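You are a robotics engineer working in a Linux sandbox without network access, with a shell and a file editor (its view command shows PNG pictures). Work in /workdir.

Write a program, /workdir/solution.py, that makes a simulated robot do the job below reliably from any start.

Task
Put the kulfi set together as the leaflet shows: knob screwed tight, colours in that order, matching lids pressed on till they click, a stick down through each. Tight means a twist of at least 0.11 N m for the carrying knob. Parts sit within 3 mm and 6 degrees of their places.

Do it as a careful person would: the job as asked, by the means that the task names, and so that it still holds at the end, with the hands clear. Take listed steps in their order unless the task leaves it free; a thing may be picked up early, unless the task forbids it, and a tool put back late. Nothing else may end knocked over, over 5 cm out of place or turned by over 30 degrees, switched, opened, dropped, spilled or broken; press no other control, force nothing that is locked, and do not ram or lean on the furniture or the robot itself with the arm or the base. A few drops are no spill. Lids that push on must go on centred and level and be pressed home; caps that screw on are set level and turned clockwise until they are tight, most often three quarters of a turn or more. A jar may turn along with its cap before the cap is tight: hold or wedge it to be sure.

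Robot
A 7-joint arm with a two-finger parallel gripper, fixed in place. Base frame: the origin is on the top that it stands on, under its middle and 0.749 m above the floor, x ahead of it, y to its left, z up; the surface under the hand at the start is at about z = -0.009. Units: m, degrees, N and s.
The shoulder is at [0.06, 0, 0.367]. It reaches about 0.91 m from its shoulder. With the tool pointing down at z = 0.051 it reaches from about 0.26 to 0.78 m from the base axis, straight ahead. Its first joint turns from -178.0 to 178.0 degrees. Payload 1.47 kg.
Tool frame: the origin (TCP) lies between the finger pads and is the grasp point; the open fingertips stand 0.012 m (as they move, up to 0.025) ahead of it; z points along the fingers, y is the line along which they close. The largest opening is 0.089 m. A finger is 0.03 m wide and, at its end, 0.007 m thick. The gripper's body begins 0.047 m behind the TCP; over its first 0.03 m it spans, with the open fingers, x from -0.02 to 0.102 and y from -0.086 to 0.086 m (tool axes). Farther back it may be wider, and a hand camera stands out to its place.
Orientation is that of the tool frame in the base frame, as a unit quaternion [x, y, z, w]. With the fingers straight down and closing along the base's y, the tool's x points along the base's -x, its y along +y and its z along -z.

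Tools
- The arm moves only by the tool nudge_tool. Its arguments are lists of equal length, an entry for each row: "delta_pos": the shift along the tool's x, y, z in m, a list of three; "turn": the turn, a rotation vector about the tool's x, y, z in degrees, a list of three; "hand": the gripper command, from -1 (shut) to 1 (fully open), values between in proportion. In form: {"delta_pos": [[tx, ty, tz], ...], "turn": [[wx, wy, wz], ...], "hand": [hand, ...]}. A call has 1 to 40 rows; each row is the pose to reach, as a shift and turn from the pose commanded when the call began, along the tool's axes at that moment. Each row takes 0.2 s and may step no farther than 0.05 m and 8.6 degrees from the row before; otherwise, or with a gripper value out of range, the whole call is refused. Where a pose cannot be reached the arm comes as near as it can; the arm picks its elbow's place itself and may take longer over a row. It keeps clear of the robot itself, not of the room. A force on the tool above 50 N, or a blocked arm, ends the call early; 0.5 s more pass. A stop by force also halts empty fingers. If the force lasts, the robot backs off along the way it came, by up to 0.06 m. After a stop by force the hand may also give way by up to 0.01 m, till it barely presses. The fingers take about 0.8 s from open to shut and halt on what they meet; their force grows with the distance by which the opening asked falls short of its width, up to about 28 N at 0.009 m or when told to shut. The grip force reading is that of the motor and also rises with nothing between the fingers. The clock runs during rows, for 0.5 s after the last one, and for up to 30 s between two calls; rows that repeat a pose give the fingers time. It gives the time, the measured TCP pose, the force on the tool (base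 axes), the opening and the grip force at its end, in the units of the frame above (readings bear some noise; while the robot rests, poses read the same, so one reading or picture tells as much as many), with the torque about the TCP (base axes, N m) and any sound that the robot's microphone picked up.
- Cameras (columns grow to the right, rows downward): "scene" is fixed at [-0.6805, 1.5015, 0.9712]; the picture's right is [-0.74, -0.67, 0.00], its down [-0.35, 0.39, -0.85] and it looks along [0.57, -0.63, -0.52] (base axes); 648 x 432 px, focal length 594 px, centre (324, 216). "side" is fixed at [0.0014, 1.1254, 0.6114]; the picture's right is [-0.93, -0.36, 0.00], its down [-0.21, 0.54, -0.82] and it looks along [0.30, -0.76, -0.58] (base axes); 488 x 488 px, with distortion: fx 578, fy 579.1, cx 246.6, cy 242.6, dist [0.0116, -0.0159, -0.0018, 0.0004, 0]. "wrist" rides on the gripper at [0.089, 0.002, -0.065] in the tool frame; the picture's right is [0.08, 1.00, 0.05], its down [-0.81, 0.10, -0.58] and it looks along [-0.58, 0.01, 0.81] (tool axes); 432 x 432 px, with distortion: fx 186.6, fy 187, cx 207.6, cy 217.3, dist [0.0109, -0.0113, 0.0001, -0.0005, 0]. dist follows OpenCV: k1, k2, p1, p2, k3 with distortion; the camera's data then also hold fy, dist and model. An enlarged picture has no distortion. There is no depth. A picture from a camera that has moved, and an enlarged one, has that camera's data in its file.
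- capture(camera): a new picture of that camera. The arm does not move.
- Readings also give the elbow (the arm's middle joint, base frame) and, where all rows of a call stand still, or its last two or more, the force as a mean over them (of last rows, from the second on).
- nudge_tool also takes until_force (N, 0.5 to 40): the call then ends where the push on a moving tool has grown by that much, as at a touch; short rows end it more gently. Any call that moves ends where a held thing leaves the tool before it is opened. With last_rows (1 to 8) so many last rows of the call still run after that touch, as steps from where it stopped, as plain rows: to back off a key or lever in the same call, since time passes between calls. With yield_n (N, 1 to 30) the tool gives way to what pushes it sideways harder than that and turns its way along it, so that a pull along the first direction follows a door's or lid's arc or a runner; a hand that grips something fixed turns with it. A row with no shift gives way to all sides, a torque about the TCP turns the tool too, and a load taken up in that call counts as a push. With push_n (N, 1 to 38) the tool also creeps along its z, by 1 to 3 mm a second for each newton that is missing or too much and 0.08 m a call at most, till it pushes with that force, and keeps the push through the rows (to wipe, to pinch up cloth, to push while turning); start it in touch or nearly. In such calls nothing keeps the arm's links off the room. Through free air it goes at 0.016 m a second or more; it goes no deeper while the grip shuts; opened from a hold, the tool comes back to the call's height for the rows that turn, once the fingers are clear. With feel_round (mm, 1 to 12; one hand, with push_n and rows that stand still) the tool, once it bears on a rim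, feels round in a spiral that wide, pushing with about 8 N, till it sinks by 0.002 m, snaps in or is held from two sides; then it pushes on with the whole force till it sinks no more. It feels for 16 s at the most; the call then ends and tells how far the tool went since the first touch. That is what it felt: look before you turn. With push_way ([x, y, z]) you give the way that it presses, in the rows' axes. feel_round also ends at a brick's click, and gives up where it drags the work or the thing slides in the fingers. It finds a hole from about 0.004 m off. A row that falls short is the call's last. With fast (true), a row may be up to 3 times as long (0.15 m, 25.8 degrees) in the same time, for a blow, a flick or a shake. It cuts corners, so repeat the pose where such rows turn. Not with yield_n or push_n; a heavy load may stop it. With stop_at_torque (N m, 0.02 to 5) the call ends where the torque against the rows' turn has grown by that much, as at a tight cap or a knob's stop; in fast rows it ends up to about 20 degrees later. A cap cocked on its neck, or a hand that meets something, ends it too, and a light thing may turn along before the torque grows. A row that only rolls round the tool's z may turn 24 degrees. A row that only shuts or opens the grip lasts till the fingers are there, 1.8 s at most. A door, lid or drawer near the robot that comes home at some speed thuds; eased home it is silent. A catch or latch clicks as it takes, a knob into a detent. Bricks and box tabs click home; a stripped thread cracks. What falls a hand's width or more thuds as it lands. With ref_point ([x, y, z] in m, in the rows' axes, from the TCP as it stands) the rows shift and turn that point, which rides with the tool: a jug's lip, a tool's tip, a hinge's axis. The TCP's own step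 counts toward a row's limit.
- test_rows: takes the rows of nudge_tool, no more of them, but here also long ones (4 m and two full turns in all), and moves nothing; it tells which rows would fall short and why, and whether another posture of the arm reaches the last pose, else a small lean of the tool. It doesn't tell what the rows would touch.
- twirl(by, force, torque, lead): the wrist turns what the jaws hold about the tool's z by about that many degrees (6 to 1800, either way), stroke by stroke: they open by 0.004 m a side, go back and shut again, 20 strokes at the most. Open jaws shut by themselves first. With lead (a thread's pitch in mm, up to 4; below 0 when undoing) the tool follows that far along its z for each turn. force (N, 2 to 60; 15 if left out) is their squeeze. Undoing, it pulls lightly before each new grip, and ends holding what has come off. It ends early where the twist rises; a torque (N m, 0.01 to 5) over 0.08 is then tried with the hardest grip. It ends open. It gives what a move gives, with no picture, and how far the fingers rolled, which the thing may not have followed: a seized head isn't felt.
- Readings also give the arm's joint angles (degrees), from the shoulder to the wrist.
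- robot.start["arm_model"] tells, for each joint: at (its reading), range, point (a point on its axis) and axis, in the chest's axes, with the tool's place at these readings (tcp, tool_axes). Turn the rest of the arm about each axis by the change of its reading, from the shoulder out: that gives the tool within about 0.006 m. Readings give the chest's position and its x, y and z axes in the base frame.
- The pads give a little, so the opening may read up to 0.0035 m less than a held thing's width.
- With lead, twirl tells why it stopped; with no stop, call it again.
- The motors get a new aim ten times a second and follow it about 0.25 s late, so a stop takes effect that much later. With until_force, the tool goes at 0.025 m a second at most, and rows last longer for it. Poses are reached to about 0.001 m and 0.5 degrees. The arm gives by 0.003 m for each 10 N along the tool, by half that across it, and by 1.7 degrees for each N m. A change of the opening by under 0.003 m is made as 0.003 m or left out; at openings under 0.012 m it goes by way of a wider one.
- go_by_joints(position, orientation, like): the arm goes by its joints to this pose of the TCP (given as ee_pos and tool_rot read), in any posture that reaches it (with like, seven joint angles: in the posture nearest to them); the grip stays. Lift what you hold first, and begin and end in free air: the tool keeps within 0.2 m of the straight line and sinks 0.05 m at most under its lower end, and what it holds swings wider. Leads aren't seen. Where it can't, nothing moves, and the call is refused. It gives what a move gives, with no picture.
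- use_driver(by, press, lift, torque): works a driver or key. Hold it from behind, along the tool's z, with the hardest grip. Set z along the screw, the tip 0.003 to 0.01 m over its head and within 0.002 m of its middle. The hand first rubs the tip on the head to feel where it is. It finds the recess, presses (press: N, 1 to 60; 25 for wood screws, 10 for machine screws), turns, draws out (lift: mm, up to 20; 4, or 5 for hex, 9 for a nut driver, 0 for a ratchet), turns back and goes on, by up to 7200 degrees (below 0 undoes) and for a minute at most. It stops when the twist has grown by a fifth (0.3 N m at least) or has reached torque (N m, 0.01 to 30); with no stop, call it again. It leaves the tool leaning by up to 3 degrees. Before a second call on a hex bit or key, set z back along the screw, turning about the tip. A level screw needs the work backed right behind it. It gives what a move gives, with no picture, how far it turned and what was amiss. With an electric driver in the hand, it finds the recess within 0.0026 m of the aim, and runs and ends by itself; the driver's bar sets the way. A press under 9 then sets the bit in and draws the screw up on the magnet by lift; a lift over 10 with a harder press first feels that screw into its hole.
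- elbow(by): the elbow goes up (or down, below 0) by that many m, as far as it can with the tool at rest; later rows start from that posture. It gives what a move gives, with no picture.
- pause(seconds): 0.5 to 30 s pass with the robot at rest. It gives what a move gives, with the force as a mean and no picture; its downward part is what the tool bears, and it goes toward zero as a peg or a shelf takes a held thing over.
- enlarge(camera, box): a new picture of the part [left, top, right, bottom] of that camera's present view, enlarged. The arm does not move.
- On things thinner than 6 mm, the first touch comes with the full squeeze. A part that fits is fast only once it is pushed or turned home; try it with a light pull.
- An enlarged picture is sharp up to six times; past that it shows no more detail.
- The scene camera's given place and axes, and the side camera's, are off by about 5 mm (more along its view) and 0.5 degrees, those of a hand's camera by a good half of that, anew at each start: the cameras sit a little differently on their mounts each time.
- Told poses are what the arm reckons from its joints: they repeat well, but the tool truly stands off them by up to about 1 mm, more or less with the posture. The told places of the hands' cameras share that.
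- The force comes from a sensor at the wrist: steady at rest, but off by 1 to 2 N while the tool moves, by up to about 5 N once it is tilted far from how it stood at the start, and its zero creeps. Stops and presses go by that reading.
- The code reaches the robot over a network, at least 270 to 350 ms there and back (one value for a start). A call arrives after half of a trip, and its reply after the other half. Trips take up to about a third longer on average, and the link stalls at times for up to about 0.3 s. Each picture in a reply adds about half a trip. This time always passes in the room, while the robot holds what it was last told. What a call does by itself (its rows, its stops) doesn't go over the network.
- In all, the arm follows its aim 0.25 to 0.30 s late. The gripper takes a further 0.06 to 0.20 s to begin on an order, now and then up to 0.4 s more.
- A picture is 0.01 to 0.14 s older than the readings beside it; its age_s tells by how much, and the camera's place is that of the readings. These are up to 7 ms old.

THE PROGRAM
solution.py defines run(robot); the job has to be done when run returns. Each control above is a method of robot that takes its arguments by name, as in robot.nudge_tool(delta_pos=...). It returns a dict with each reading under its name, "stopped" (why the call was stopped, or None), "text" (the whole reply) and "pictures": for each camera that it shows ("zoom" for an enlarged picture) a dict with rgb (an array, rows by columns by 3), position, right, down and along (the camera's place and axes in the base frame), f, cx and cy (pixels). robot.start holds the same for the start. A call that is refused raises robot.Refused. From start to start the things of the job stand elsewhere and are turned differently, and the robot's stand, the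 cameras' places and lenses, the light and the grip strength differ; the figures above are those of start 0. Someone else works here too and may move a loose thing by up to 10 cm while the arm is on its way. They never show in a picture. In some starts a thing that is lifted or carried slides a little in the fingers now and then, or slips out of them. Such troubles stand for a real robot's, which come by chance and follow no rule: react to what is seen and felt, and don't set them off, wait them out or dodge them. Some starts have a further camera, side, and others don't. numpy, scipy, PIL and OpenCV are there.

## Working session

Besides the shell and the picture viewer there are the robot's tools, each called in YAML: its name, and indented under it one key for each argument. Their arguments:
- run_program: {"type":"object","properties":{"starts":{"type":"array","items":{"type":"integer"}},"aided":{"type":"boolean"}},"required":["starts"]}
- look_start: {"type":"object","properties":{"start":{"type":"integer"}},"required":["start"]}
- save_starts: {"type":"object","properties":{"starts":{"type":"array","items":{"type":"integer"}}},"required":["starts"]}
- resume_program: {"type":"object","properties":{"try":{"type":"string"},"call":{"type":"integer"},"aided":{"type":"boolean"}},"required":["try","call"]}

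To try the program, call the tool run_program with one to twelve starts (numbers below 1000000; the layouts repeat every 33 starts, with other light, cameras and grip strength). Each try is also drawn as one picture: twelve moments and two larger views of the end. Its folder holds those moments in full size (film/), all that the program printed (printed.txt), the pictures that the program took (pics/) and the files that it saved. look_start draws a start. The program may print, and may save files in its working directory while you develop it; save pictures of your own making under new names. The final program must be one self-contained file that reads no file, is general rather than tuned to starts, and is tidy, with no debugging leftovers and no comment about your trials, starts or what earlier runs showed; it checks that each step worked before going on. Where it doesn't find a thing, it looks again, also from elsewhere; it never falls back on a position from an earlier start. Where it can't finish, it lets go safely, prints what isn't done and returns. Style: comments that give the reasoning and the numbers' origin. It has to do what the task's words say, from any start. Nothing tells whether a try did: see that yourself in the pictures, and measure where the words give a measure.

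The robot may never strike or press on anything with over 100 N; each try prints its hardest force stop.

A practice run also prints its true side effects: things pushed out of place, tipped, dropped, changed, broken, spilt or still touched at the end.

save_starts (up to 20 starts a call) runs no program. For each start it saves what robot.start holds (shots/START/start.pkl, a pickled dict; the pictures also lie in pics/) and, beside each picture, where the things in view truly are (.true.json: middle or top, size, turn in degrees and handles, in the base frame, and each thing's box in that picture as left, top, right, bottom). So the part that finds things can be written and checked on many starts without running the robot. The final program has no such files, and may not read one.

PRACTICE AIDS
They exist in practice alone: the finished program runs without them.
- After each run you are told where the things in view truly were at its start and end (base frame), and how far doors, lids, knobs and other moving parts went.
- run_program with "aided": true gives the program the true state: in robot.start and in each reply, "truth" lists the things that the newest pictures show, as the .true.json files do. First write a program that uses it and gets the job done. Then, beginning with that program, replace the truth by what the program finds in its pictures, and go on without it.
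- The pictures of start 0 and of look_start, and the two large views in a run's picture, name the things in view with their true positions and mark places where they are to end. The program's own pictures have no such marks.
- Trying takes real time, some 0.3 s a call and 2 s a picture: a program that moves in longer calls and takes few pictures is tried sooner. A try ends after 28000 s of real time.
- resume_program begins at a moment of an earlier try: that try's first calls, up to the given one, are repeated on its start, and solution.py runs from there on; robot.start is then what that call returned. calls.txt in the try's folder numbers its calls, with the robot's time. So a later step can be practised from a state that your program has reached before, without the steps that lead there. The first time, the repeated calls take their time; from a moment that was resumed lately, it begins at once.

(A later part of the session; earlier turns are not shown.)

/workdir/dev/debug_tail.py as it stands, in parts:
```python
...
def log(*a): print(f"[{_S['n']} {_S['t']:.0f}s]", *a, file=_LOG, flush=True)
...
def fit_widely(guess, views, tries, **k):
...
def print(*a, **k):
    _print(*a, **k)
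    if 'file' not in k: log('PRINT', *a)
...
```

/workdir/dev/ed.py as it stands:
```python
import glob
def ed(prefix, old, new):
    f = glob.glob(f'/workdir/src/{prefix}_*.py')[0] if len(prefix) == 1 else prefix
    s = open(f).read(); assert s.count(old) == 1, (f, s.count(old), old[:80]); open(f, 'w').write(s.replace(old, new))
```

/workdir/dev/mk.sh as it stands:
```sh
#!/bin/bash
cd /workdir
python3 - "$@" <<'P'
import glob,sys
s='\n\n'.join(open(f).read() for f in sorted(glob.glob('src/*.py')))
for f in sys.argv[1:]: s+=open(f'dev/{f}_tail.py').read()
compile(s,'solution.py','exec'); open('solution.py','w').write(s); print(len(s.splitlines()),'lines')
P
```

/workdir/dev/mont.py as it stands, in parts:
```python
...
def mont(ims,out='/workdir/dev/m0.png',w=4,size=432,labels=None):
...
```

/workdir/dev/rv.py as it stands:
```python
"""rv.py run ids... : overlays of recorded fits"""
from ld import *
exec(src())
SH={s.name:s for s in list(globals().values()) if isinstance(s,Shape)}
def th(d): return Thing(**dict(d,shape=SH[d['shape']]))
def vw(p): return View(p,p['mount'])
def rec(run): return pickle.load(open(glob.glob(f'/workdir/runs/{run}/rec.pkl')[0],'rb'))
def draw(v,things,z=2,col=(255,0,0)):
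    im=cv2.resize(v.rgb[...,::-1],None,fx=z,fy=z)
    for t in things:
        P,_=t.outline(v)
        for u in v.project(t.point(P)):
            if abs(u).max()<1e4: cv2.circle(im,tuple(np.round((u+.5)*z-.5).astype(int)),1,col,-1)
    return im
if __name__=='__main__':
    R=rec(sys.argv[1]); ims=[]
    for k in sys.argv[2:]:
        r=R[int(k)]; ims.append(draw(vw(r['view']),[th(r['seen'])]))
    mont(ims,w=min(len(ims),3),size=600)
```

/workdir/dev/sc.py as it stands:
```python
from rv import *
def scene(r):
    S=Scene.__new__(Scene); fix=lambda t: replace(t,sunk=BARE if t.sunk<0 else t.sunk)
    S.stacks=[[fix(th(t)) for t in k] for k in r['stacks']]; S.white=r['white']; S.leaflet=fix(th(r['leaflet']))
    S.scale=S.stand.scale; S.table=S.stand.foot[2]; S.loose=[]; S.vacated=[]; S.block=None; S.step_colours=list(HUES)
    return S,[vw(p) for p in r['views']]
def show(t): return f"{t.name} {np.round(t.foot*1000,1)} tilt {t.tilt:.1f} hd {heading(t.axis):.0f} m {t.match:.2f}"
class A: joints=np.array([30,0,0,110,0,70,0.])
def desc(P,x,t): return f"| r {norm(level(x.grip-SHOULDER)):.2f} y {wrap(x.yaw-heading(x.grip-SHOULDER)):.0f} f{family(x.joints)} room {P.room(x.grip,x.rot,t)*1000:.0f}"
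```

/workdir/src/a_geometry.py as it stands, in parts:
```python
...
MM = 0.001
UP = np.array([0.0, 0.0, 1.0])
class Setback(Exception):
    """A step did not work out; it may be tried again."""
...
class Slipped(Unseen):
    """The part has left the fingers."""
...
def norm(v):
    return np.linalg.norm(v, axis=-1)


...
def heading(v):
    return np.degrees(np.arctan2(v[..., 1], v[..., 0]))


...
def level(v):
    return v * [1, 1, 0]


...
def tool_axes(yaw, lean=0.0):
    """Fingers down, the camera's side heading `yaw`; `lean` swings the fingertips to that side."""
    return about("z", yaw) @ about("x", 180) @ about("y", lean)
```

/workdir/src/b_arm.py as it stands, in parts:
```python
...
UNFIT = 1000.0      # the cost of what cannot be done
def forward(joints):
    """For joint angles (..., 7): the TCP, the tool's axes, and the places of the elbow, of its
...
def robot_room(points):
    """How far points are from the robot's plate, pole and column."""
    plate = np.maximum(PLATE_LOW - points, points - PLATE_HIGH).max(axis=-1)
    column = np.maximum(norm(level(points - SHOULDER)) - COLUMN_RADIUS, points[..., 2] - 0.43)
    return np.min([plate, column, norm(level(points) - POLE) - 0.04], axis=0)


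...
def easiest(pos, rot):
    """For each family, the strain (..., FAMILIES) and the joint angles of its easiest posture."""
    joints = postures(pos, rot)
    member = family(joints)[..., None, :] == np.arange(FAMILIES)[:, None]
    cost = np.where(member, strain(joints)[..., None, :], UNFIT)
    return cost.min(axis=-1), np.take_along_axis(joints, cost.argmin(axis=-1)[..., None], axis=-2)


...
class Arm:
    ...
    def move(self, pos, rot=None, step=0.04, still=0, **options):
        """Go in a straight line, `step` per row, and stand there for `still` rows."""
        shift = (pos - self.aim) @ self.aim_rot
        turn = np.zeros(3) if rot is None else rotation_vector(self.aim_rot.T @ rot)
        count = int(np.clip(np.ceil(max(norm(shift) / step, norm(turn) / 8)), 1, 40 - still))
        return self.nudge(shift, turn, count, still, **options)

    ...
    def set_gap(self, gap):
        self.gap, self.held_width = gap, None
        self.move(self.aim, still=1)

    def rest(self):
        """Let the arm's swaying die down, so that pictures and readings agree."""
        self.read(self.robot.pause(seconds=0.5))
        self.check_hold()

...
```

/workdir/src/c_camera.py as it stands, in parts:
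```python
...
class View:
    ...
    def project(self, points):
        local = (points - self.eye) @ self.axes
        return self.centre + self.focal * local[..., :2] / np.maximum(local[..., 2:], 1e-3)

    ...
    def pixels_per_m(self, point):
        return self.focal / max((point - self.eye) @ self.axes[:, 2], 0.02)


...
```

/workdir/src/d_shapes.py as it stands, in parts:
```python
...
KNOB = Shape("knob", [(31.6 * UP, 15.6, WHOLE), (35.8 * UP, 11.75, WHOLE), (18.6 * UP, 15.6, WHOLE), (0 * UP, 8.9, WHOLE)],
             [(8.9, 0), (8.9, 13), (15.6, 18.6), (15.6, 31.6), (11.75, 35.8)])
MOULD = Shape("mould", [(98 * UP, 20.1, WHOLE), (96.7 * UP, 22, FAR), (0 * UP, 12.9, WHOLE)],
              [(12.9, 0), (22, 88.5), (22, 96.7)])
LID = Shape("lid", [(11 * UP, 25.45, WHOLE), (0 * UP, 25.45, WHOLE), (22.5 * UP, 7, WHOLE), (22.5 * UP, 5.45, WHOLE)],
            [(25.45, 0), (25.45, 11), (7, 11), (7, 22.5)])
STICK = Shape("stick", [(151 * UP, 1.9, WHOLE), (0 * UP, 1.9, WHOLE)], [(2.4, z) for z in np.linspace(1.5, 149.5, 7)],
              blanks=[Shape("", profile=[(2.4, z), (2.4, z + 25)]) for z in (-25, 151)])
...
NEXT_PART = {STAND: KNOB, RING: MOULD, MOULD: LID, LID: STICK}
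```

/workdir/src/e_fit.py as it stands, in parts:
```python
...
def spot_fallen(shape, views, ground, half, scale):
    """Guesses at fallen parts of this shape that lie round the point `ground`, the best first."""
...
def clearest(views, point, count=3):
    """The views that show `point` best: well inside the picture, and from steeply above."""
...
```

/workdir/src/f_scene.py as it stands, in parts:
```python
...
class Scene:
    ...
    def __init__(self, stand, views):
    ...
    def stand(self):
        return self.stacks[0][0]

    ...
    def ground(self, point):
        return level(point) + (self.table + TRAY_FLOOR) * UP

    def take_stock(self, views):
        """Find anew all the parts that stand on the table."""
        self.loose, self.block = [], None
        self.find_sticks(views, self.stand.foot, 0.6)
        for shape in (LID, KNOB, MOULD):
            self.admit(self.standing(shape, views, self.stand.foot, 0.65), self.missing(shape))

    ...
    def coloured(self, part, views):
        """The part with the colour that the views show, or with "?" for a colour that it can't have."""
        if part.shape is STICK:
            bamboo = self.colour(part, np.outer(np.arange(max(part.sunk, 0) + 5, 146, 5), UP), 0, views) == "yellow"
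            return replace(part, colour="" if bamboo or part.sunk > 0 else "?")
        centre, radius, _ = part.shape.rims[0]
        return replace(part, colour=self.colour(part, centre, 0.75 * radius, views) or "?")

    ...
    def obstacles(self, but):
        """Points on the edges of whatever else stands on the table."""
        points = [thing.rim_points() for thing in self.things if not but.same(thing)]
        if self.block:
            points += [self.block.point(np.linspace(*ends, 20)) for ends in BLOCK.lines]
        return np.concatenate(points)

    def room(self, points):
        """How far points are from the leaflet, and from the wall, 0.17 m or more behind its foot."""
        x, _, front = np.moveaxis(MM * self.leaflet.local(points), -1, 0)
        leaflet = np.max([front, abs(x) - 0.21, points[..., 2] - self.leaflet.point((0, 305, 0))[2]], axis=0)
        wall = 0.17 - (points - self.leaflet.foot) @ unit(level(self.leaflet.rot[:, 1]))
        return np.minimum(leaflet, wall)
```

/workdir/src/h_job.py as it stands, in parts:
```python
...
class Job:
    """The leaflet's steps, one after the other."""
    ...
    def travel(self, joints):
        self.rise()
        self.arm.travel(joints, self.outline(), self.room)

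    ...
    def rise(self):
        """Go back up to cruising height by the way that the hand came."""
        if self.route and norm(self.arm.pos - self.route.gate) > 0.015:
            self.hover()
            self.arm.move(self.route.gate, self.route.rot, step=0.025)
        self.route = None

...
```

```bash
cd /workdir/dev; python3 - <<'E'
from ed import ed
ed('d','righted=(105, 90, 80)','righted=(90, 80)')
ed('d','righted=(140, 130, 120)','righted=(125, 120, 115)')
E
cat > tumble_tail.py <<'E'


# ======== chaos: drop tilted parts on purpose
_rng = np.random.default_rng()
_DONE = set()
_sd = Job.set_down
def _set_down(s, stack):
    shape = s.held.shape; key = (id(stack), shape)
    if key in _DONE or _rng.random() > {KNOB: 1, MOULD: 0.5, LID: 1, STICK: 0.5}[shape]:
        _DONE.add(key); return _sd(s, stack)
    _DONE.add(key); arm = s.arm; origin = s.origin.part.foot
    s.rise()
    for _ in range(30):
        p = level(origin + _rng.uniform(0, 0.6) * (stack[0].foot - origin)) + 0.25 * UP
        sign = 1 if s.origin.lean < 0 else -1
        rot = tool_axes(_rng.uniform(0, 360), sign * _rng.uniform(*((95, 120) if shape in (KNOB, LID) else (0, 20))))
        cost, q = easiest(np.array([p + 0.08 * UP, p - 0.1 * UP]), rot); k = cost.max(axis=0).argmin()
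        limbs = forward(q[1, k])[2]
        if cost[:, k].max() < UNFIT and k == 0 and limbs[..., 2].min() > 0.13 and s.scene.room(limbs).min() > 0.1 and robot_room(limbs).min() > 0.08 and s.planner.room(p - 0.1 * UP, rot, s.held) > 0.01 \
           and norm(s.scene.obstacles(s.held) - limbs[-1]).min() > 0.09:
            s.travel(q[0, k]); arm.move(p - 0.1 * UP); break
    else: return _sd(s, stack)
    print('DROP', shape.name)
    gap = arm.gap
    arm.set_gap(s.held.width + 0.02); arm.rest(); arm.held_width = None; arm.move(p + 0.08 * UP)
    raise Slipped('dropped')
Job.set_down = _set_down
_ps = Job.persist
def _persist(s, stack, shape):
    if NEXT_PART.get(stack[-1].shape) is not shape and stack[-1].shape is not shape: return
    try: _ps(s, stack, shape)
    except Setback as e:
        print('FAILED', shape.name, e)
        if s.held: raise
Job.persist = _persist
_steps = Job.steps
def _few(s):
    steps = _steps(s); some = [k for k, _ in steps[:3]]
    return [(k, sh) for k, sh in steps if any(k is o for o in some)]
Job.steps = _few
ATTEMPTS = 6
def _si(s, *a):
    Exception.__init__(s, *a); log('SETBACK', type(s).__name__, *a)
Setback.__init__ = _si
E
./mk.sh debug tumble
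```

```text
1838 lines
```

run_program:
  starts: [34,35,37,38,39,42]
  aided: true

```text
start 34: the program ran to its end; ended at 1438 s after 734 calls; force stops 0; side effects: kulfi mould on the floor; picture: runs/032_start34/film.png
truly, at the start (base frame, m): kulfi stand middle [0.294, 0.12, 0.053], turned -90.0 degrees; pink kulfi mould middle [0.284, 0.292, 0.044], turned -31.0 degrees; bamboo stick middle [0.388, 0.341, 0.074], turned -130.0 degrees; green kulfi mould middle [0.047, 0.363, 0.04], turned -54.0 degrees; bamboo stick middle [0.36, 0.333, 0.074], turned -78.0 degrees; yellow kulfi mould middle [0.254, 0.375, 0.044], turned 168.0 degrees; bamboo stick middle [0.379, 0.385, 0.074], turned -132.0 degrees; pink kulfi mould middle [-0.051, 0.384, 0.04], turned -102.0 degrees; bamboo stick middle [0.351, 0.377, 0.074], turned -78.0 degrees; green kulfi mould middle [0.245, 0.473, 0.044], turned -56.0 degrees; bamboo stick middle [0.375, 0.428, 0.074], turned -78.0 degrees; yellow kulfi mould middle [0.169, 0.318, 0.044], turned -153.0 degrees; bamboo stick middle [0.341, 0.421, 0.074], turned -78.0 degrees; carrying knob middle [0.289, -0.126, 0.013], turned 172.0 degrees; pink mould lid middle [0.403, -0.159, 0.006], turned 163.0 degrees; green mould lid middle [0.369, -0.08, 0.006], turned -145.0 degrees
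truly, at the end (base frame, m): kulfi stand middle [0.294, 0.12, 0.053], turned -90.0 degrees; pink kulfi mould middle [0.293, 0.056, 0.048], turned 160.0 degrees; bamboo stick middle [0.388, 0.341, 0.074], turned -130.0 degrees; green kulfi mould middle [0.048, 0.362, 0.04], turned -52.0 degrees; bamboo stick middle [0.293, 0.057, 0.078], turned -99.0 degrees; yellow kulfi mould middle [0.254, 0.375, 0.044], turned 168.0 degrees; bamboo stick middle [0.379, 0.385, 0.074], turned -132.0 degrees; pink kulfi mould middle [-0.509, 0.31, -0.731], turned 46.0 degrees; bamboo stick middle [0.351, 0.377, 0.074], turned -78.0 degrees; green kulfi mould middle [0.245, 0.473, 0.044], turned -56.0 degrees; bamboo stick middle [0.375, 0.428, 0.074], turned -78.0 degrees; yellow kulfi mould middle [0.178, 0.316, 0.044], turned -150.0 degrees; bamboo stick middle [0.341, 0.421, 0.074], turned -78.0 degrees; carrying knob middle [0.224, 0.004, 0.006], turned -30.0 degrees; pink mould lid middle [0.293, 0.056, 0.101], turned 20.0 degrees; green mould lid middle [0.363, -0.063, 0.006], turned -145.0 degrees
DROP knob
FAILED knob no black knob is in sight
DROP mould
FAILED mould no pink mould is in sight
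DROP lid

start 35: the program ran to its end; ended at 1981 s after 1016 calls; force stops 0; side effects: none; picture: runs/032_start35/film.png
truly, at the start (base frame, m): kulfi stand middle [0.329, 0.154, 0.059], turned -62.0 degrees; green kulfi mould middle [0.022, 0.472, 0.046], turned -99.0 degrees; bamboo stick middle [0.396, 0.409, 0.079], turned -88.0 degrees; pink kulfi mould middle [0.27, 0.511, 0.05], turned -81.0 degrees; bamboo stick middle [0.362, 0.404, 0.079], turned -59.0 degrees; yellow kulfi mould middle [0.258, 0.447, 0.05], turned 177.0 degrees; bamboo stick middle [0.384, 0.455, 0.079], turned -128.0 degrees; green kulfi mould middle [0.296, 0.348, 0.05], turned 34.0 degrees; bamboo stick middle [0.354, 0.447, 0.079], turned -79.0 degrees; pink kulfi mould middle [0.178, 0.418, 0.05], turned -9.0 degrees; bamboo stick middle [0.377, 0.497, 0.079], turned -115.0 degrees; yellow kulfi mould middle [0.204, 0.351, 0.05], turned -173.0 degrees; bamboo stick middle [0.343, 0.492, 0.079], turned -115.0 degrees; carrying knob middle [0.264, -0.191, 0.019], turned 134.0 degrees; green mould lid middle [0.257, -0.076, 0.013], turned 153.0 degrees; pink mould lid middle [0.374, -0.036, 0.013], turned 47.0 degrees
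truly, at the end (base frame, m): kulfi stand middle [0.329, 0.154, 0.059], turned -62.0 degrees; green kulfi mould middle [0.299, 0.21, 0.054], turned -90.0 degrees; bamboo stick middle [0.396, 0.409, 0.079], turned -88.0 degrees; pink kulfi mould middle [0.27, 0.511, 0.05], turned -81.0 degrees; bamboo stick middle [0.299, 0.209, 0.083], turned -68.0 degrees; yellow kulfi mould middle [0.258, 0.447, 0.05], turned 177.0 degrees; bamboo stick middle [0.384, 0.455, 0.079], turned -128.0 degrees; green kulfi mould middle [0.358, 0.098, 0.054], turned -176.0 degrees; bamboo stick middle [0.354, 0.447, 0.079], turned -79.0 degrees; pink kulfi mould middle [0.178, 0.418, 0.05], turned -9.0 degrees; bamboo stick middle [0.376, 0.497, 0.079], turned -115.0 degrees; yellow kulfi mould middle [0.204, 0.351, 0.05], turned -173.0 degrees; bamboo stick middle [0.344, 0.491, 0.079], turned -115.0 degrees; carrying knob middle [0.278, -0.002, 0.016], turned 158.0 degrees; green mould lid middle [0.299, 0.21, 0.106], turned -157.0 degrees; pink mould lid middle [0.374, -0.036, 0.013], turned 47.0 degrees
DROP knob
FAILED knob the hand finds no way to the black knob
DROP lid
FAILED lid no green lid is in sight

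start 37: the program ran to its end; ended at 1828 s after 984 calls; force stops 0; side effects: none; picture: runs/032_start37/film.png
truly, at the start (base frame, m): kulfi stand middle [0.437, 0.068, 0.065], turned -111.0 degrees; yellow kulfi mould middle [0.482, 0.277, 0.055], turned -169.0 degrees; bamboo stick middle [0.646, 0.218, 0.087], turned -166.0 degrees; pink kulfi mould middle [0.535, 0.425, 0.055], turned -20.0 degrees; bamboo stick middle [0.617, 0.232, 0.087], turned -121.0 degrees; green kulfi mould middle [0.492, 0.365, 0.055], turned 63.0 degrees; bamboo stick middle [0.67, 0.255, 0.087], turned -96.0 degrees; yellow kulfi mould middle [0.629, 0.366, 0.055], turned -150.0 degrees; bamboo stick middle [0.641, 0.271, 0.087], turned -134.0 degrees; pink kulfi mould middle [0.57, 0.326, 0.055], turned 110.0 degrees; bamboo stick middle [0.698, 0.295, 0.087], turned -121.0 degrees; green kulfi mould middle [0.553, 0.261, 0.055], turned -159.0 degrees; bamboo stick middle [0.666, 0.315, 0.087], turned -148.0 degrees; carrying knob middle [0.421, -0.111, 0.022], turned 133.0 degrees; yellow mould lid middle [0.189, -0.105, 0.015], turned 39.0 degrees; pink mould lid middle [0.265, -0.164, 0.015], turned 59.0 degrees
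truly, at the end (base frame, m): kulfi stand middle [0.437, 0.068, 0.065], turned -111.0 degrees; yellow kulfi mould middle [0.462, 0.132, 0.06], turned 155.0 degrees; bamboo stick middle [0.461, 0.133, 0.092], turned -165.0 degrees; pink kulfi mould middle [0.535, 0.425, 0.055], turned -20.0 degrees; bamboo stick middle [0.412, 0.003, 0.092], turned -144.0 degrees; green kulfi mould middle [0.492, 0.365, 0.055], turned 63.0 degrees; bamboo stick middle [0.671, 0.255, 0.087], turned -96.0 degrees; yellow kulfi mould middle [0.413, 0.003, 0.06], turned -180.0 degrees; bamboo stick middle [0.641, 0.271, 0.087], turned -134.0 degrees; pink kulfi mould middle [0.57, 0.326, 0.055], turned 110.0 degrees; bamboo stick middle [0.698, 0.294, 0.087], turned -122.0 degrees; green kulfi mould middle [0.553, 0.261, 0.055], turned -159.0 degrees; bamboo stick middle [0.665, 0.316, 0.087], turned -148.0 degrees; carrying knob middle [0.427, -0.558, 0.015], turned 94.0 degrees; yellow mould lid middle [0.413, 0.003, 0.116], turned -55.0 degrees; pink mould lid middle [0.265, -0.164, 0.015], turned 58.0 degrees
DROP knob
FAILED knob no black knob is in sight
DROP mould
DROP lid
DROP lid

start 38: the program ran to its end; ended at 2061 s after 974 calls; force stops 0; side effects: kulfi lid was dropped, not set down; picture: runs/032_start38/film.png
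truly, at the start (base frame, m): kulfi stand middle [0.445, 0.049, 0.059], turned -129.0 degrees; pink kulfi mould middle [0.583, 0.183, 0.05], turned 119.0 degrees; bamboo stick middle [0.666, 0.101, 0.079], turned -162.0 degrees; green kulfi mould middle [0.5, 0.243, 0.05], turned 46.0 degrees; bamboo stick middle [0.654, 0.126, 0.079], turned -169.0 degrees; yellow kulfi mould middle [0.583, 0.264, 0.05], turned 138.0 degrees; bamboo stick middle [0.708, 0.111, 0.079], turned -162.0 degrees; pink kulfi mould middle [0.55, 0.429, 0.046], turned -153.0 degrees; bamboo stick middle [0.697, 0.14, 0.079], turned -128.0 degrees; green kulfi mould middle [0.659, 0.208, 0.05], turned -29.0 degrees; bamboo stick middle [0.746, 0.123, 0.079], turned -146.0 degrees; yellow kulfi mould middle [0.699, 0.257, 0.05], turned -42.0 degrees; bamboo stick middle [0.737, 0.159, 0.079], turned -162.0 degrees; carrying knob middle [0.225, -0.255, 0.021], turned 39.0 degrees; pink mould lid middle [0.304, -0.144, 0.015], turned -113.0 degrees; green mould lid middle [0.192, -0.12, 0.015], turned -154.0 degrees
truly, at the end (base frame, m): kulfi stand middle [0.445, 0.049, 0.059], turned -129.0 degrees; pink kulfi mould middle [0.492, 0.136, 0.016], turned -115.0 degrees; bamboo stick middle [0.406, 0.003, 0.082], turned -173.0 degrees; green kulfi mould middle [0.5, 0.243, 0.05], turned 46.0 degrees; bamboo stick middle [0.553, 0.048, 0.002], turned -174.0 degrees; yellow kulfi mould middle [0.583, 0.264, 0.05], turned 138.0 degrees; bamboo stick middle [0.708, 0.111, 0.079], turned -162.0 degrees; pink kulfi mould middle [0.406, 0.003, 0.054], turned 107.0 degrees; bamboo stick middle [0.697, 0.14, 0.079], turned -128.0 degrees; green kulfi mould middle [0.659, 0.208, 0.05], turned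 -29.0 degrees; bamboo stick middle [0.745, 0.123, 0.079], turned -146.0 degrees; yellow kulfi mould middle [0.699, 0.257, 0.05], turned -42.0 degrees; bamboo stick middle [0.737, 0.158, 0.079], turned -162.0 degrees; carrying knob middle [0.445, 0.049, 0.123], turned -85.0 degrees; pink mould lid middle [0.406, 0.003, 0.104], turned -166.0 degrees; green mould lid middle [0.192, -0.12, 0.015], turned -154.0 degrees
DROP knob
DROP mould
DROP mould
FAILED mould the hand finds no way to the pink mould
DROP lid
DROP stick

start 39: the program ran to its end; ended at 2512 s after 1199 calls; force stops 0; side effects: none; picture: runs/032_start39/film.png
truly, at the start (base frame, m): kulfi stand middle [0.268, 0.171, 0.057], turned -67.0 degrees; yellow kulfi mould middle [0.297, 0.422, 0.048], turned -62.0 degrees; bamboo stick middle [0.419, 0.36, 0.079], turned -81.0 degrees; green kulfi mould middle [0.103, 0.475, 0.044], turned -143.0 degrees; bamboo stick middle [0.385, 0.364, 0.078], turned -114.0 degrees; pink kulfi mould middle [0.301, 0.323, 0.048], turned -65.0 degrees; bamboo stick middle [0.424, 0.406, 0.079], turned -101.0 degrees; yellow kulfi mould middle [0.229, 0.316, 0.048], turned -135.0 degrees; bamboo stick middle [0.39, 0.413, 0.079], turned -101.0 degrees; green kulfi mould middle [0.338, 0.489, 0.048], turned -83.0 degrees; bamboo stick middle [0.437, 0.451, 0.079], turned -101.0 degrees; pink kulfi mould middle [0.232, 0.568, 0.044], turned 156.0 degrees; bamboo stick middle [0.4, 0.457, 0.079], turned -62.0 degrees; carrying knob middle [0.368, -0.063, 0.016], turned 143.0 degrees; yellow mould lid middle [0.22, -0.006, 0.009], turned 153.0 degrees; green mould lid middle [0.376, -0.124, 0.009], turned -89.0 degrees
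truly, at the end (base frame, m): kulfi stand middle [0.268, 0.171, 0.057], turned -67.0 degrees; yellow kulfi mould middle [0.242, 0.231, 0.052], turned -23.0 degrees; bamboo stick middle [0.419, 0.36, 0.079], turned -81.0 degrees; green kulfi mould middle [0.103, 0.475, 0.044], turned -143.0 degrees; bamboo stick middle [0.243, 0.231, 0.083], turned 176.0 degrees; pink kulfi mould middle [0.301, 0.323, 0.048], turned -65.0 degrees; bamboo stick middle [0.424, 0.406, 0.079], turned -101.0 degrees; yellow kulfi mould middle [0.293, 0.11, 0.052], turned -83.0 degrees; bamboo stick middle [0.389, 0.413, 0.079], turned -101.0 degrees; green kulfi mould middle [0.338, 0.489, 0.048], turned -83.0 degrees; bamboo stick middle [0.437, 0.45, 0.079], turned -101.0 degrees; pink kulfi mould middle [0.232, 0.568, 0.044], turned 156.0 degrees; bamboo stick middle [0.4, 0.457, 0.079], turned -62.0 degrees; carrying knob middle [0.455, 0.066, 0.01], turned 179.0 degrees; yellow mould lid middle [0.338, -0.202, 0.011], turned -179.0 degrees; green mould lid middle [0.376, -0.124, 0.009], turned -89.0 degrees
DROP knob
FAILED knob the hand finds no way to the black knob
DROP mould
DROP mould
DROP lid
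FAILED lid the yellow lid is not where it should be

start 42: the program ran to its end; ended at 2567 s after 1350 calls; force stops 0; side effects: none; picture: runs/032_start42/film.png
truly, at the start (base frame, m): kulfi stand middle [0.309, 0.135, 0.055], turned -97.0 degrees; yellow kulfi mould middle [0.266, 0.339, 0.046], turned 154.0 degrees; bamboo stick middle [0.393, 0.354, 0.076], turned -99.0 degrees; pink kulfi mould middle [0.203, 0.346, 0.046], turned -44.0 degrees; bamboo stick middle [0.359, 0.363, 0.076], turned -99.0 degrees; green kulfi mould middle [0.11, 0.534, 0.042], turned 128.0 degrees; bamboo stick middle [0.396, 0.403, 0.076], turned -95.0 degrees; yellow kulfi mould middle [0.279, 0.521, 0.046], turned -30.0 degrees; bamboo stick middle [0.366, 0.408, 0.076], turned -99.0 degrees; pink kulfi mould middle [0.025, 0.414, 0.042], turned -161.0 degrees; bamboo stick middle [0.402, 0.446, 0.076], turned -130.0 degrees; green kulfi mould middle [0.309, 0.415, 0.046], turned 15.0 degrees; bamboo stick middle [0.372, 0.449, 0.076], turned -99.0 degrees; carrying knob middle [0.369, -0.074, 0.015], turned -163.0 degrees; yellow mould lid middle [0.297, -0.22, 0.009], turned -45.0 degrees; pink mould lid middle [0.372, -0.187, 0.009], turned 152.0 degrees
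truly, at the end (base frame, m): kulfi stand middle [0.309, 0.135, 0.055], turned -97.0 degrees; yellow kulfi mould middle [0.256, 0.333, 0.046], turned 146.0 degrees; bamboo stick middle [0.393, 0.354, 0.076], turned -99.0 degrees; pink kulfi mould middle [0.203, 0.346, 0.046], turned -44.0 degrees; bamboo stick middle [0.359, 0.363, 0.076], turned -99.0 degrees; green kulfi mould middle [0.11, 0.534, 0.042], turned 128.0 degrees; bamboo stick middle [0.396, 0.403, 0.076], turned -95.0 degrees; yellow kulfi mould middle [0.279, 0.521, 0.046], turned -30.0 degrees; bamboo stick middle [0.366, 0.408, 0.076], turned -99.0 degrees; pink kulfi mould middle [0.025, 0.414, 0.042], turned -161.0 degrees; bamboo stick middle [0.402, 0.446, 0.076], turned -130.0 degrees; green kulfi mould middle [0.309, 0.415, 0.046], turned 15.0 degrees; bamboo stick middle [0.373, 0.449, 0.076], turned -99.0 degrees; carrying knob middle [0.302, 0.07, 0.02], turned 69.0 degrees; yellow mould lid middle [0.297, -0.22, 0.009], turned -45.0 degrees; pink mould lid middle [0.372, -0.187, 0.009], turned 152.0 degrees
DROP knob
FAILED knob no black knob is in sight
FAILED mould the mould does not go into its seat
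Stopped: the mould does not go into its seat.  Not fitted: 2 x mould, 2 x lid, 2 x stick
```

```bash
cd /workdir/dev; cat > lg.sh <<'E'
#!/bin/bash
grep -E "SETBACK|PRINT|^      \*|put_back|look_round [a-z]|persist|take_stock" ../runs/$1/log.txt | sed -e 's/ d(tool).*//' -e 's/SETBACK [A-Za-z]* //' -e 's/ real.*//' -e 's/^\[[0-9]* [0-9]*s\]//' | tr -s ' ' | tr '\n' ';' | sed 's/persist> =*/\n/g'; echo
E
chmod +x lg.sh; for s in 34 35 37 42; do ./lg.sh 032_start$s | grep -E "FAILED" | cut -c1-900; echo; done; ./lg.sh 032_start37 | grep DROP.lid;  ./lg.sh 032_start39 | grep FAILED | cut -c1-1100
```

```text
 black knob r 0.263; PRINT DROP knob; dropped; take_stock #3; #4 look_round black knob [231.2 1.2 -0.5] tilt 67.4 m 0.62; * black knob [231.2 1.2 -0.5] tilt 67.4 m 0.62; the fingers met something on the way to the black knob; the fingers missed the black knob; take_stock #9; no black knob is in sight; take_stock #10; no black knob is in sight; take_stock #11; no black knob is in sight; PRINT FAILED knob no black knob is in sight; 
 pink mould r 0.298; PRINT DROP mould; dropped; take_stock #20; * yellow mould [178.9 315.8 -4.3] tilt 0.0 m 0.92; * yellow mould [253.7 375.2 -4. ] tilt 0.0 m 0.92; * green mould [246. 475. -5.8] tilt 0.0 m 0.87; * green mould [ 48.1 362.8 -9. ] tilt 0.0 m 0.84; no pink mould is in sight; take_stock #21; * yellow mould [253.9 374.8 -4.7] tilt 0.0 m 0.98; * yellow mould [179.5 316.5 -3.9] tilt 0.0 m 0.91; * green mould [245.2 473.8 -4. ] tilt 0.0 m 0.86; * green mould [ 48.4 362. -9.2] tilt 0.0 m 0.83; no pink mould is in sight; take_stock #22; * yellow mould [178.4 315.3 -4.3] tilt 0.0 m 0.93; * yellow mould [253.4 374.8 -4.8] tilt 0.0 m 0.92; * green mould [245.3 474.4 -5.1] tilt 0.0 m 0.86; * green mould [ 48. 362. -8.5] tilt 0.0 m 0.84;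 no pink mould is in sight; take_stock #23; * yellow mould [254.1 375.3 -3.9] tilt 0.0 m 0.93; * yellow mould [179.1 316. -4.2] tilt 0.0 m 0.92; * gre

 black knob r 0.310; PRINT DROP knob; dropped; take_stock #3; #4 look_round black knob [283.2 13.1 11.4] tilt 69.3 m 0.65; * black knob [283.2 13.1 11.4] tilt 69.3 m 0.65; the hand finds no way to the black knob; the hand finds no way to the black knob; the hand finds no way to the black knob; take_stock #5; #6 look_round black knob [283.1 13. 11.2] tilt 69.2 m 0.66; * black knob [283.1 13. 11.2] tilt 69.2 m 0.66; the hand finds no way to the black knob; the hand finds no way to the black knob; the hand finds no way to the black knob; take_stock #7; #8 look_round black knob [283.2 13. 10.9] tilt 69.3 m 0.64; * black knob [283.2 13. 10.9] tilt 69.3 m 0.64; the hand finds no way to the black knob; the hand finds no way to the black knob; the hand finds no way to the black knob; take_stock #9; #10 look_round black knob [283.1 13.2 11.1] tilt 69.3 m 0.66; * black knob [283.1 13.2 11.1] tilt 
 green lid r 0.315; no green lid is in sight; take_stock #41; #42 look_round green lid [361.6 102.4 68.8] tilt 23.8 m 0.37; * yellow lid [ 400.2 -167.1 3.7] tilt 0.0 m 0.82; * yellow lid [328. -83.6 3.4] tilt 0.0 m 0.80; * pink lid [373.6 -35.8 3.5] tilt 0.0 m 0.79; * pink lid [316.8 -5.8 4. ] tilt 0.0 m 0.79; no green lid is in sight; take_stock #43; #44 look_round green lid [361.7 102.7 69.5] tilt 24.7 m 0.36; * yellow lid [ 400.3 -166.8 3.8] tilt 0.0 m 0.82; * yellow lid [327.5 -83.4 4.3] tilt 0.0 m 0.81; * pink lid [373.6 -36. 3.8] tilt 0.0 m 0.80; * pink lid [316.8 -5.8 3.1] tilt 0.0 m 0.78; no green lid is in sight; take_stock #45; #46 look_round green lid [362.8 100.4 69.5] tilt 23.7 m 0.35; * yellow lid [ 400. -166.8 3.7] tilt 0.0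 m 0.85; * yellow lid [327.8 -83.5 3.6] tilt 0.0 m 0.81; * pink lid [316.8 -6. 4.8] tilt 0.0 m 0.81; * pink lid [373.5 -36. 4.2] tilt 0.0 m 0.79; no gre

 black knob r 0.383; no black knob is in sight; take_stock #1; #2 look_round black knob [ 419.9 -110.8 4.1] tilt 0.8 m 0.65; #3 look_round black knob [ 423.4 -107.1 14.6] tilt 14.5 m 0.33; * black knob [ 419.9 -110.8 4.1] tilt 0.8 m 0.65; PRINT DROP knob; dropped; take_stock #6; no black knob is in sight; take_stock #7; no black knob is in sight; take_stock #8; no black knob is in sight; take_stock #9; no black knob is in sight; PRINT FAILED knob no black knob is in sight; 

 black knob r 0.283; PRINT DROP knob; dropped; take_stock #3; no black knob is in sight; take_stock #4; no black knob is in sight; take_stock #5; no black knob is in sight; take_stock #6; no black knob is in sight; take_stock #7; no black knob is in sight; PRINT FAILED knob no black knob is in sight; 
 yellow mould r 0.252; the mould does not go into its seat; put_back [268.4 339.5 91.2]; take_stock #51; * pink mould [ 24.8 413.3 -6.7] tilt 0.0 m 0.91; * yellow mould [263.9 336.3 -2.7] tilt 0.0 m 0.90; * pink mould [203.1 345. -2.4] tilt 0.0 m 0.89; * green mould [308.4 414.8 -3.6] tilt 0.0 m 0.88; * yellow mould [278.7 520.6 -3.1] tilt 0.0 m 0.87; * green mould [109.4 533.9 -7.8] tilt 0.0 m 0.86; the mould does not go into its seat; put_back [261.4 335.9 92.7]; take_stock #95; * yellow mould [262.3 335.3 -1.7] tilt 0.0 m 0.94; * pink mould [ 24.7 413.2 -7.7] tilt 0.0 m 0.93; * green mould [309. 415.4 -5.1] tilt 0.0 m 0.86; * yellow mould [278.8 521.2 -4.8] tilt 0.0 m 0.84; * pink mould [203.2 345.4 -2.2] tilt 0.0 m 0.83; * green mould [109.7 533.8 -7.7] tilt 0.0 m 0.83; the mould does not go into its seat; put_back [261.7 334.5 95. ]; take_stock #139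; * pink mould [ 24.9 413.5 -6.2] 

 yellow lid r 0.422; PRINT DROP lid; dropped; take_stock #28; #29 look_round yellow lid [ 297.3 -117.5 16.3] tilt 27.0 m 0.84; #30 look_round yellow lid [ 297.3 -117.5 16.2] tilt 26.9 m 0.84; #31 look_round yellow lid [ 302.5 -115.4 5.3] tilt 27.1 m 0.51; #32 look_round yellow lid [ 302.5 -115.4 5.3] tilt 27.1 m 0.51; * pink lid [ 261.8 -263.7 7.3] tilt 0.0 m 0.77; * yellow lid [ 175.8 -172.7 5.3] tilt 0.0 m 0.77; * green lid [ 344. -182.8 4.8] tilt 0.0 m 0.74; * pink lid [ 264.2 -164.6 5.7] tilt 0.0 m 0.73; * yellow lid [ 297.3 -117.5 16.3] tilt 27.0 m 0.84; 
 yellow lid r 0.353; PRINT DROP lid; dropped; take_stock #41; * pink lid [ 261.9 -263.6 6.3] tilt 0.0 m 0.77; * pink lid [ 264.3 -164.9 5.3] tilt 0.0 m 0.76; * green lid [ 344.2 -182.7 4.6] tilt 0.0 m 0.75; * green lid [ 308.6 -114.4 4.4] tilt 0.0 m 0.74; * yellow lid [370.3 -69.6 7.6] tilt 0.0 m 0.66; the yellow lid is no longer where it was; take_stock #43; * pink lid [ 263.7 -164.8 5.4] tilt 0.0 m 0.77; * pink lid [ 262.1 -263.9 5.7] tilt 0.0 m 0.77; * green lid [ 308.8 -114.8 4.3] tilt 0.0 m 0.74; * green lid [ 343.9 -182.6 5.1] tilt 0.0 m 0.74; * yellow lid [369.8 -69.7 10. ] tilt 0.0 m 0.69; the yellow lid is no longer where it was; take_stock #45; * pink lid [ 261.4 -263.4 6.9] tilt 0.0 m 0.76; * pink lid [ 263.8 -164.9 5.5] tilt 0.0 m 0.76; * green lid [ 343.9 -182.8 5.1] tilt 0.0 m 0.75; * green lid [ 308.3 -114.6 5.5] tilt 0.0 m 0.74; * yellow lid [369.8 -69.8 8.2] tilt 0.0 m 0.68; the yellow lid is no longer where it was; take_stock #47; #48 look_round yellow lid [371.8 -67.9 11. ] tilt 15.4 m 0.88; #49 look_round yellow lid [371.8 -67.9 11. ] tilt 15.4 m 0.88; #50 look_round yellow lid [369.2 -68.8 -0.2] tilt 5.0 m 0.50; #51 look_round yellow lid [373.8 -65.3 -0.9] tilt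 15.5 m 0.52; * pink lid [ 261.9 -263.4 4.8] tilt 0.0 m 0.79; * pink lid [ 263.6 -164.6 5.7] tilt 0.0 m 0.77; * green lid [ 344.2 -182.7 4.6] tilt 0.0 m 0.73; * green lid [ 308.8 -114.5 4.9] tilt 0.0 m 0.73; * yellow lid [371.8 -67.9 11. ] tilt 15.4 m 0.88; 
 black knob r 0.270; PRINT DROP knob; dropped; take_stock #3; #4 look_round black knob [455.6 84.4 9.6] tilt 90.4 m 0.65; #5 look_round black knob [456.9 56.3 -12.6] tilt 7.8 m 0.29; #6 look_round black knob [456.9 56.2 -12.2] tilt 7.8 m 0.29; * black knob [455.6 84.4 9.6] tilt 90.4 m 0.65; the hand finds no way to the black knob; the hand finds no way to the black knob; the hand finds no way to the black knob; take_stock #7; #8 look_round black knob [455.7 84.5 9.9] tilt 90.6 m 0.64; * black knob [455.7 84.5 9.9] tilt 90.6 m 0.64; the hand finds no way to the black knob; the hand finds no way to the black knob; the hand finds no way to the black knob; take_stock #9; #10 look_round black knob [455.4 84.4 9.4] tilt 90.5 m 0.64; #11 look_round black knob [457.5 55.7 -11.9] tilt 9.0 m 0.31; #12 look_round black knob [457.1 55.2 -11.4] tilt 8.7 m 0.31; * black knob [455.4 84.4 9.4] tilt 90.5 m 0.64; the hand finds no way to the black knob; the hand finds no way to the black knob; the hand finds no way to the black knob; take_stock #13; #14 look_round black knob [455.6 84.5 10. ] tilt 90.
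 yellow lid r 0.259; the hand finds no way to the yellow lid; the hand finds no way to the yellow lid; the hand finds no way to the yellow lid; put_back [ 347.8 -205.6 25.7]; the yellow lid could only be laid down anew; take_stock #62; #63 look_round yellow lid [ 345. -201.1 7.9] tilt 17.5 m 0.48; #64 look_round yellow lid [ 343.2 -200.3 8.9] tilt 12.0 m 0.51; #65 look_round yellow lid [ 337.2 -195.2 -0.4] tilt 30.2 m 0.93; #66 look_round yellow lid [ 341.2 -198.7 -4.3] tilt 9.0 m 0.77; * green lid [ 377.2 -124.6 -2.9] tilt 0.0 m 0.81; * pink lid [313.6 -45.4 -2.5] tilt 0.0 m 0.81; * green lid [206.8 -97.2 -3. ] tilt 0.0 m 0.80; * pink lid [ 289.9 -118.4 -2.9] tilt 0.0 m 0.78; the hand finds no way to the yellow lid; the yellow lid is no longer where it was; take_stock #68; #69 look_round yellow lid [ 345.1 -202.1 7.8] tilt 16.1 m 0.47; #70 look_round yellow lid [ 343.7 -201.1 9.8] tilt 6.3 m 0.49; #71 look_round yellow lid [ 343.8 -201.6 -3.2] tilt 2.9 m 0.75; #72 look_round yellow lid [ 337.3 -195.3 -0.1] tilt 30.3 m 0.92; * pink lid [313.8 -45.3 -3.8] tilt 0.0 m 0.79; * pink lid [
```

```bash
cd /workdir/dev; cat > u4.py <<'E'
from sc import *
def crops(run,P,which=-1,r=0.09,n=2,k=None):
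    R=rec(run); ks=[i for i,x in enumerate(R) if x['who']=='stock']
    S,V=scene(R[ks[which] if k is None else k]); P=np.array(P); out=[]
    for v in clearest(V,P,n):
        u=v.project(P); h=int(r*v.pixels_per_m(P)); out.append(cv2.getRectSubPix(v.rgb[...,::-1].copy(),(2*h,2*h),tuple(u)))
    return out
if __name__=='__main__':
    mont(crops('032_start34',(0.224,0.004,0.006),1)+crops('032_start35',(0.278,0,0.016),1)+crops('032_start37',(0.427,-0.558,0.015),1)+crops('032_start39',(0.455,0.066,0.01),1)+crops('032_start42',(0.302,0.07,0.02),1)+crops('032_start38',(0.492,0.136,0.016)),w=6,size=300)
E
python3 u4.py
```

```text
(no output)
```

View /workdir/dev/m0.png

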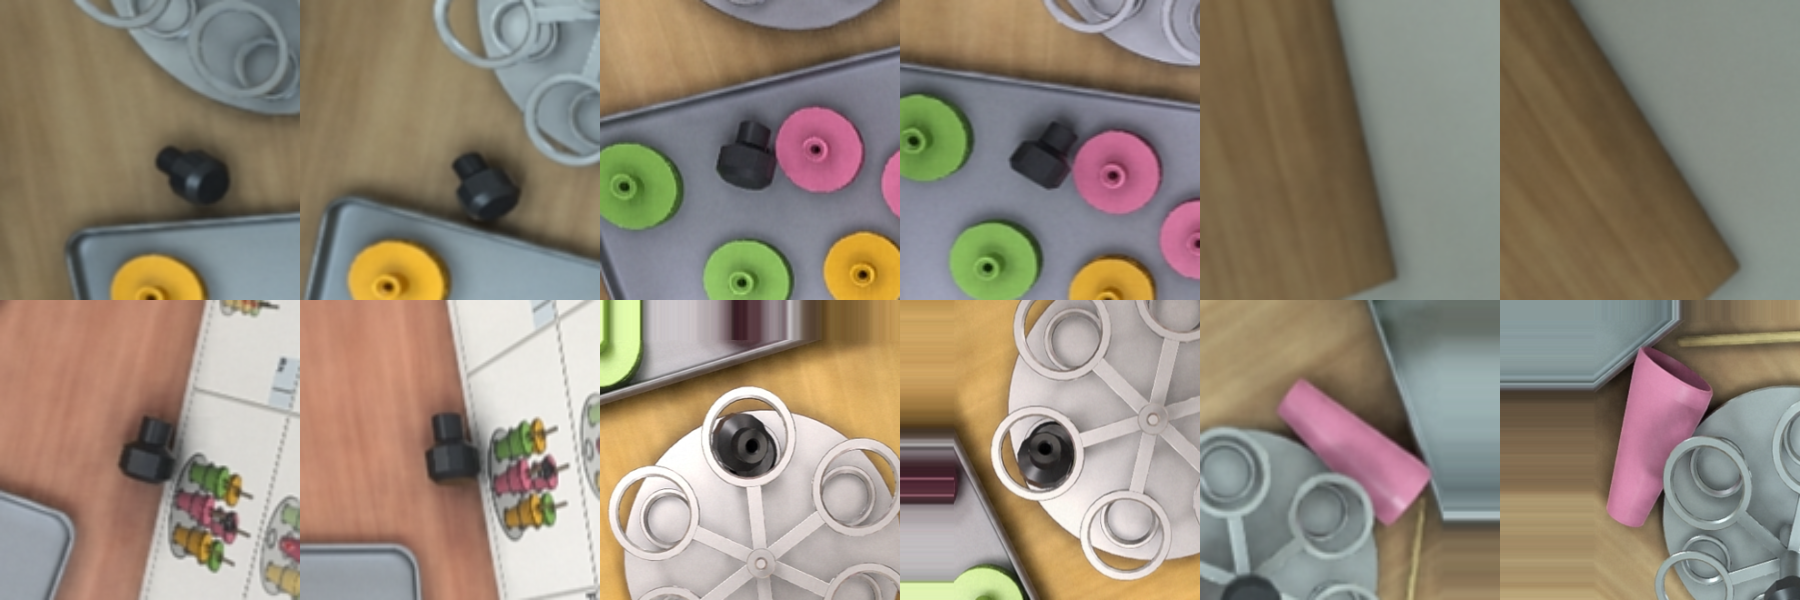

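```bash
cd /workdir/dev; cat > u5.py <<'E'
from u4 import *
R=rec('032_start34'); S,V=scene(R[9]); S.take_stock(V); P=np.array([0.224,0.004,0.006])
G=spot_fallen(KNOB,V,S.ground(S.stand.foot),0.6,S.scale)
print(len(G),[(i,round(heading(g.axis))) for i,g in enumerate(G) if norm(g.middle-P)<0.02])
for g in [g for g in G if norm(g.middle-P)<0.02]:
    near=clearest(V,g.middle,4); p=fit_widely(g,near,3,shift=3*MM,turn=6,pivot=g.middle,reach=4*MM); print(show(S.coloured(p,near)))
ims=crops('032_start34',P,k=9,r=0.05,n=1)
R=rec('032_start39')
for i,r in enumerate(R):
    if i>55 and r['who'] in('recheck','measure_straddle','fit_held'): print(i,r['who'],show(th(r['seen']))); ims.append(draw(vw(r['view']),[th(r['seen'])]))
mont(ims[:1]+ims[-7:],w=4,size=400)
E
python3 u5.py; grep -h "SETBACK" ../runs/032_start39/log.txt | tail -5
```

```text
49 [(3, -104)]
black knob [225.6  18.4   0.3] tilt 68.9 hd -97 m 0.42
56 fit_held yellow lid [240.2 230.4 123.5] tilt 0.1 hd -158 m 0.70
58 recheck yellow lid [203.4   8.7   0.3] tilt 30.5 hd -53 m 0.89
59 measure_straddle yellow lid [202.9   8.9  -0.6] tilt 30.1 hd -52 m 0.82
60 fit_held yellow lid [ 335.5 -192.9   69.3] tilt 33.9 hd -45 m 0.61
61 fit_held yellow lid [ 335.5 -192.9   69.3] tilt 34.0 hd -45 m 0.61
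67 recheck yellow lid [ 342.9 -201.3   -0.4] tilt 30.2 hd -45 m 0.55
73 recheck yellow lid [ 342.2 -200.7   -0.1] tilt 30.3 hd -45 m 0.57
74 measure_straddle yellow lid [ 338.3 -196.6    1.4] tilt 26.9 hd -48 m 0.32
80 recheck yellow lid [ 341.1 -198.4   -4.1] tilt 9.5 hd -40 m 0.77
81 measure_straddle yellow lid [ 340.9 -198.4   -2.2] tilt 13.7 hd -47 m 0.60
82 fit_held yellow lid [ 330.9 -189.4   67.7] tilt 49.0 hd -44 m 0.47
83 fit_held yellow lid [ 333.7 -192.2   71.5] tilt 51.3 hd -43 m 0.65
89 recheck yellow lid [ 341.8 -208.1   -1.8] tilt 23.2 hd -68 m 0.49
95 recheck yellow lid [ 337.8 -201.7   -3.1] tilt 6.8 hd -72 m 0.35
96 measure_straddle yellow lid [ 338.3 -202.2   -2.3] tilt 6.4 hd -64 m 0.22
97 measure_straddle stick [381.2 370.    1.7] tilt 3.9 hd -58 m 0.72
[1087 2274s] SETBACK Unseen the yellow lid is no longer where it was
[1156 2413s] SETBACK Setback the hand finds no way to the yellow lid
[1156 2413s] SETBACK Setback the hand finds no way to the yellow lid
[1156 2413s] SETBACK Setback the hand finds no way to the yellow lid
[1163 2454s] SETBACK Unseen the yellow lid is not where it should be
```

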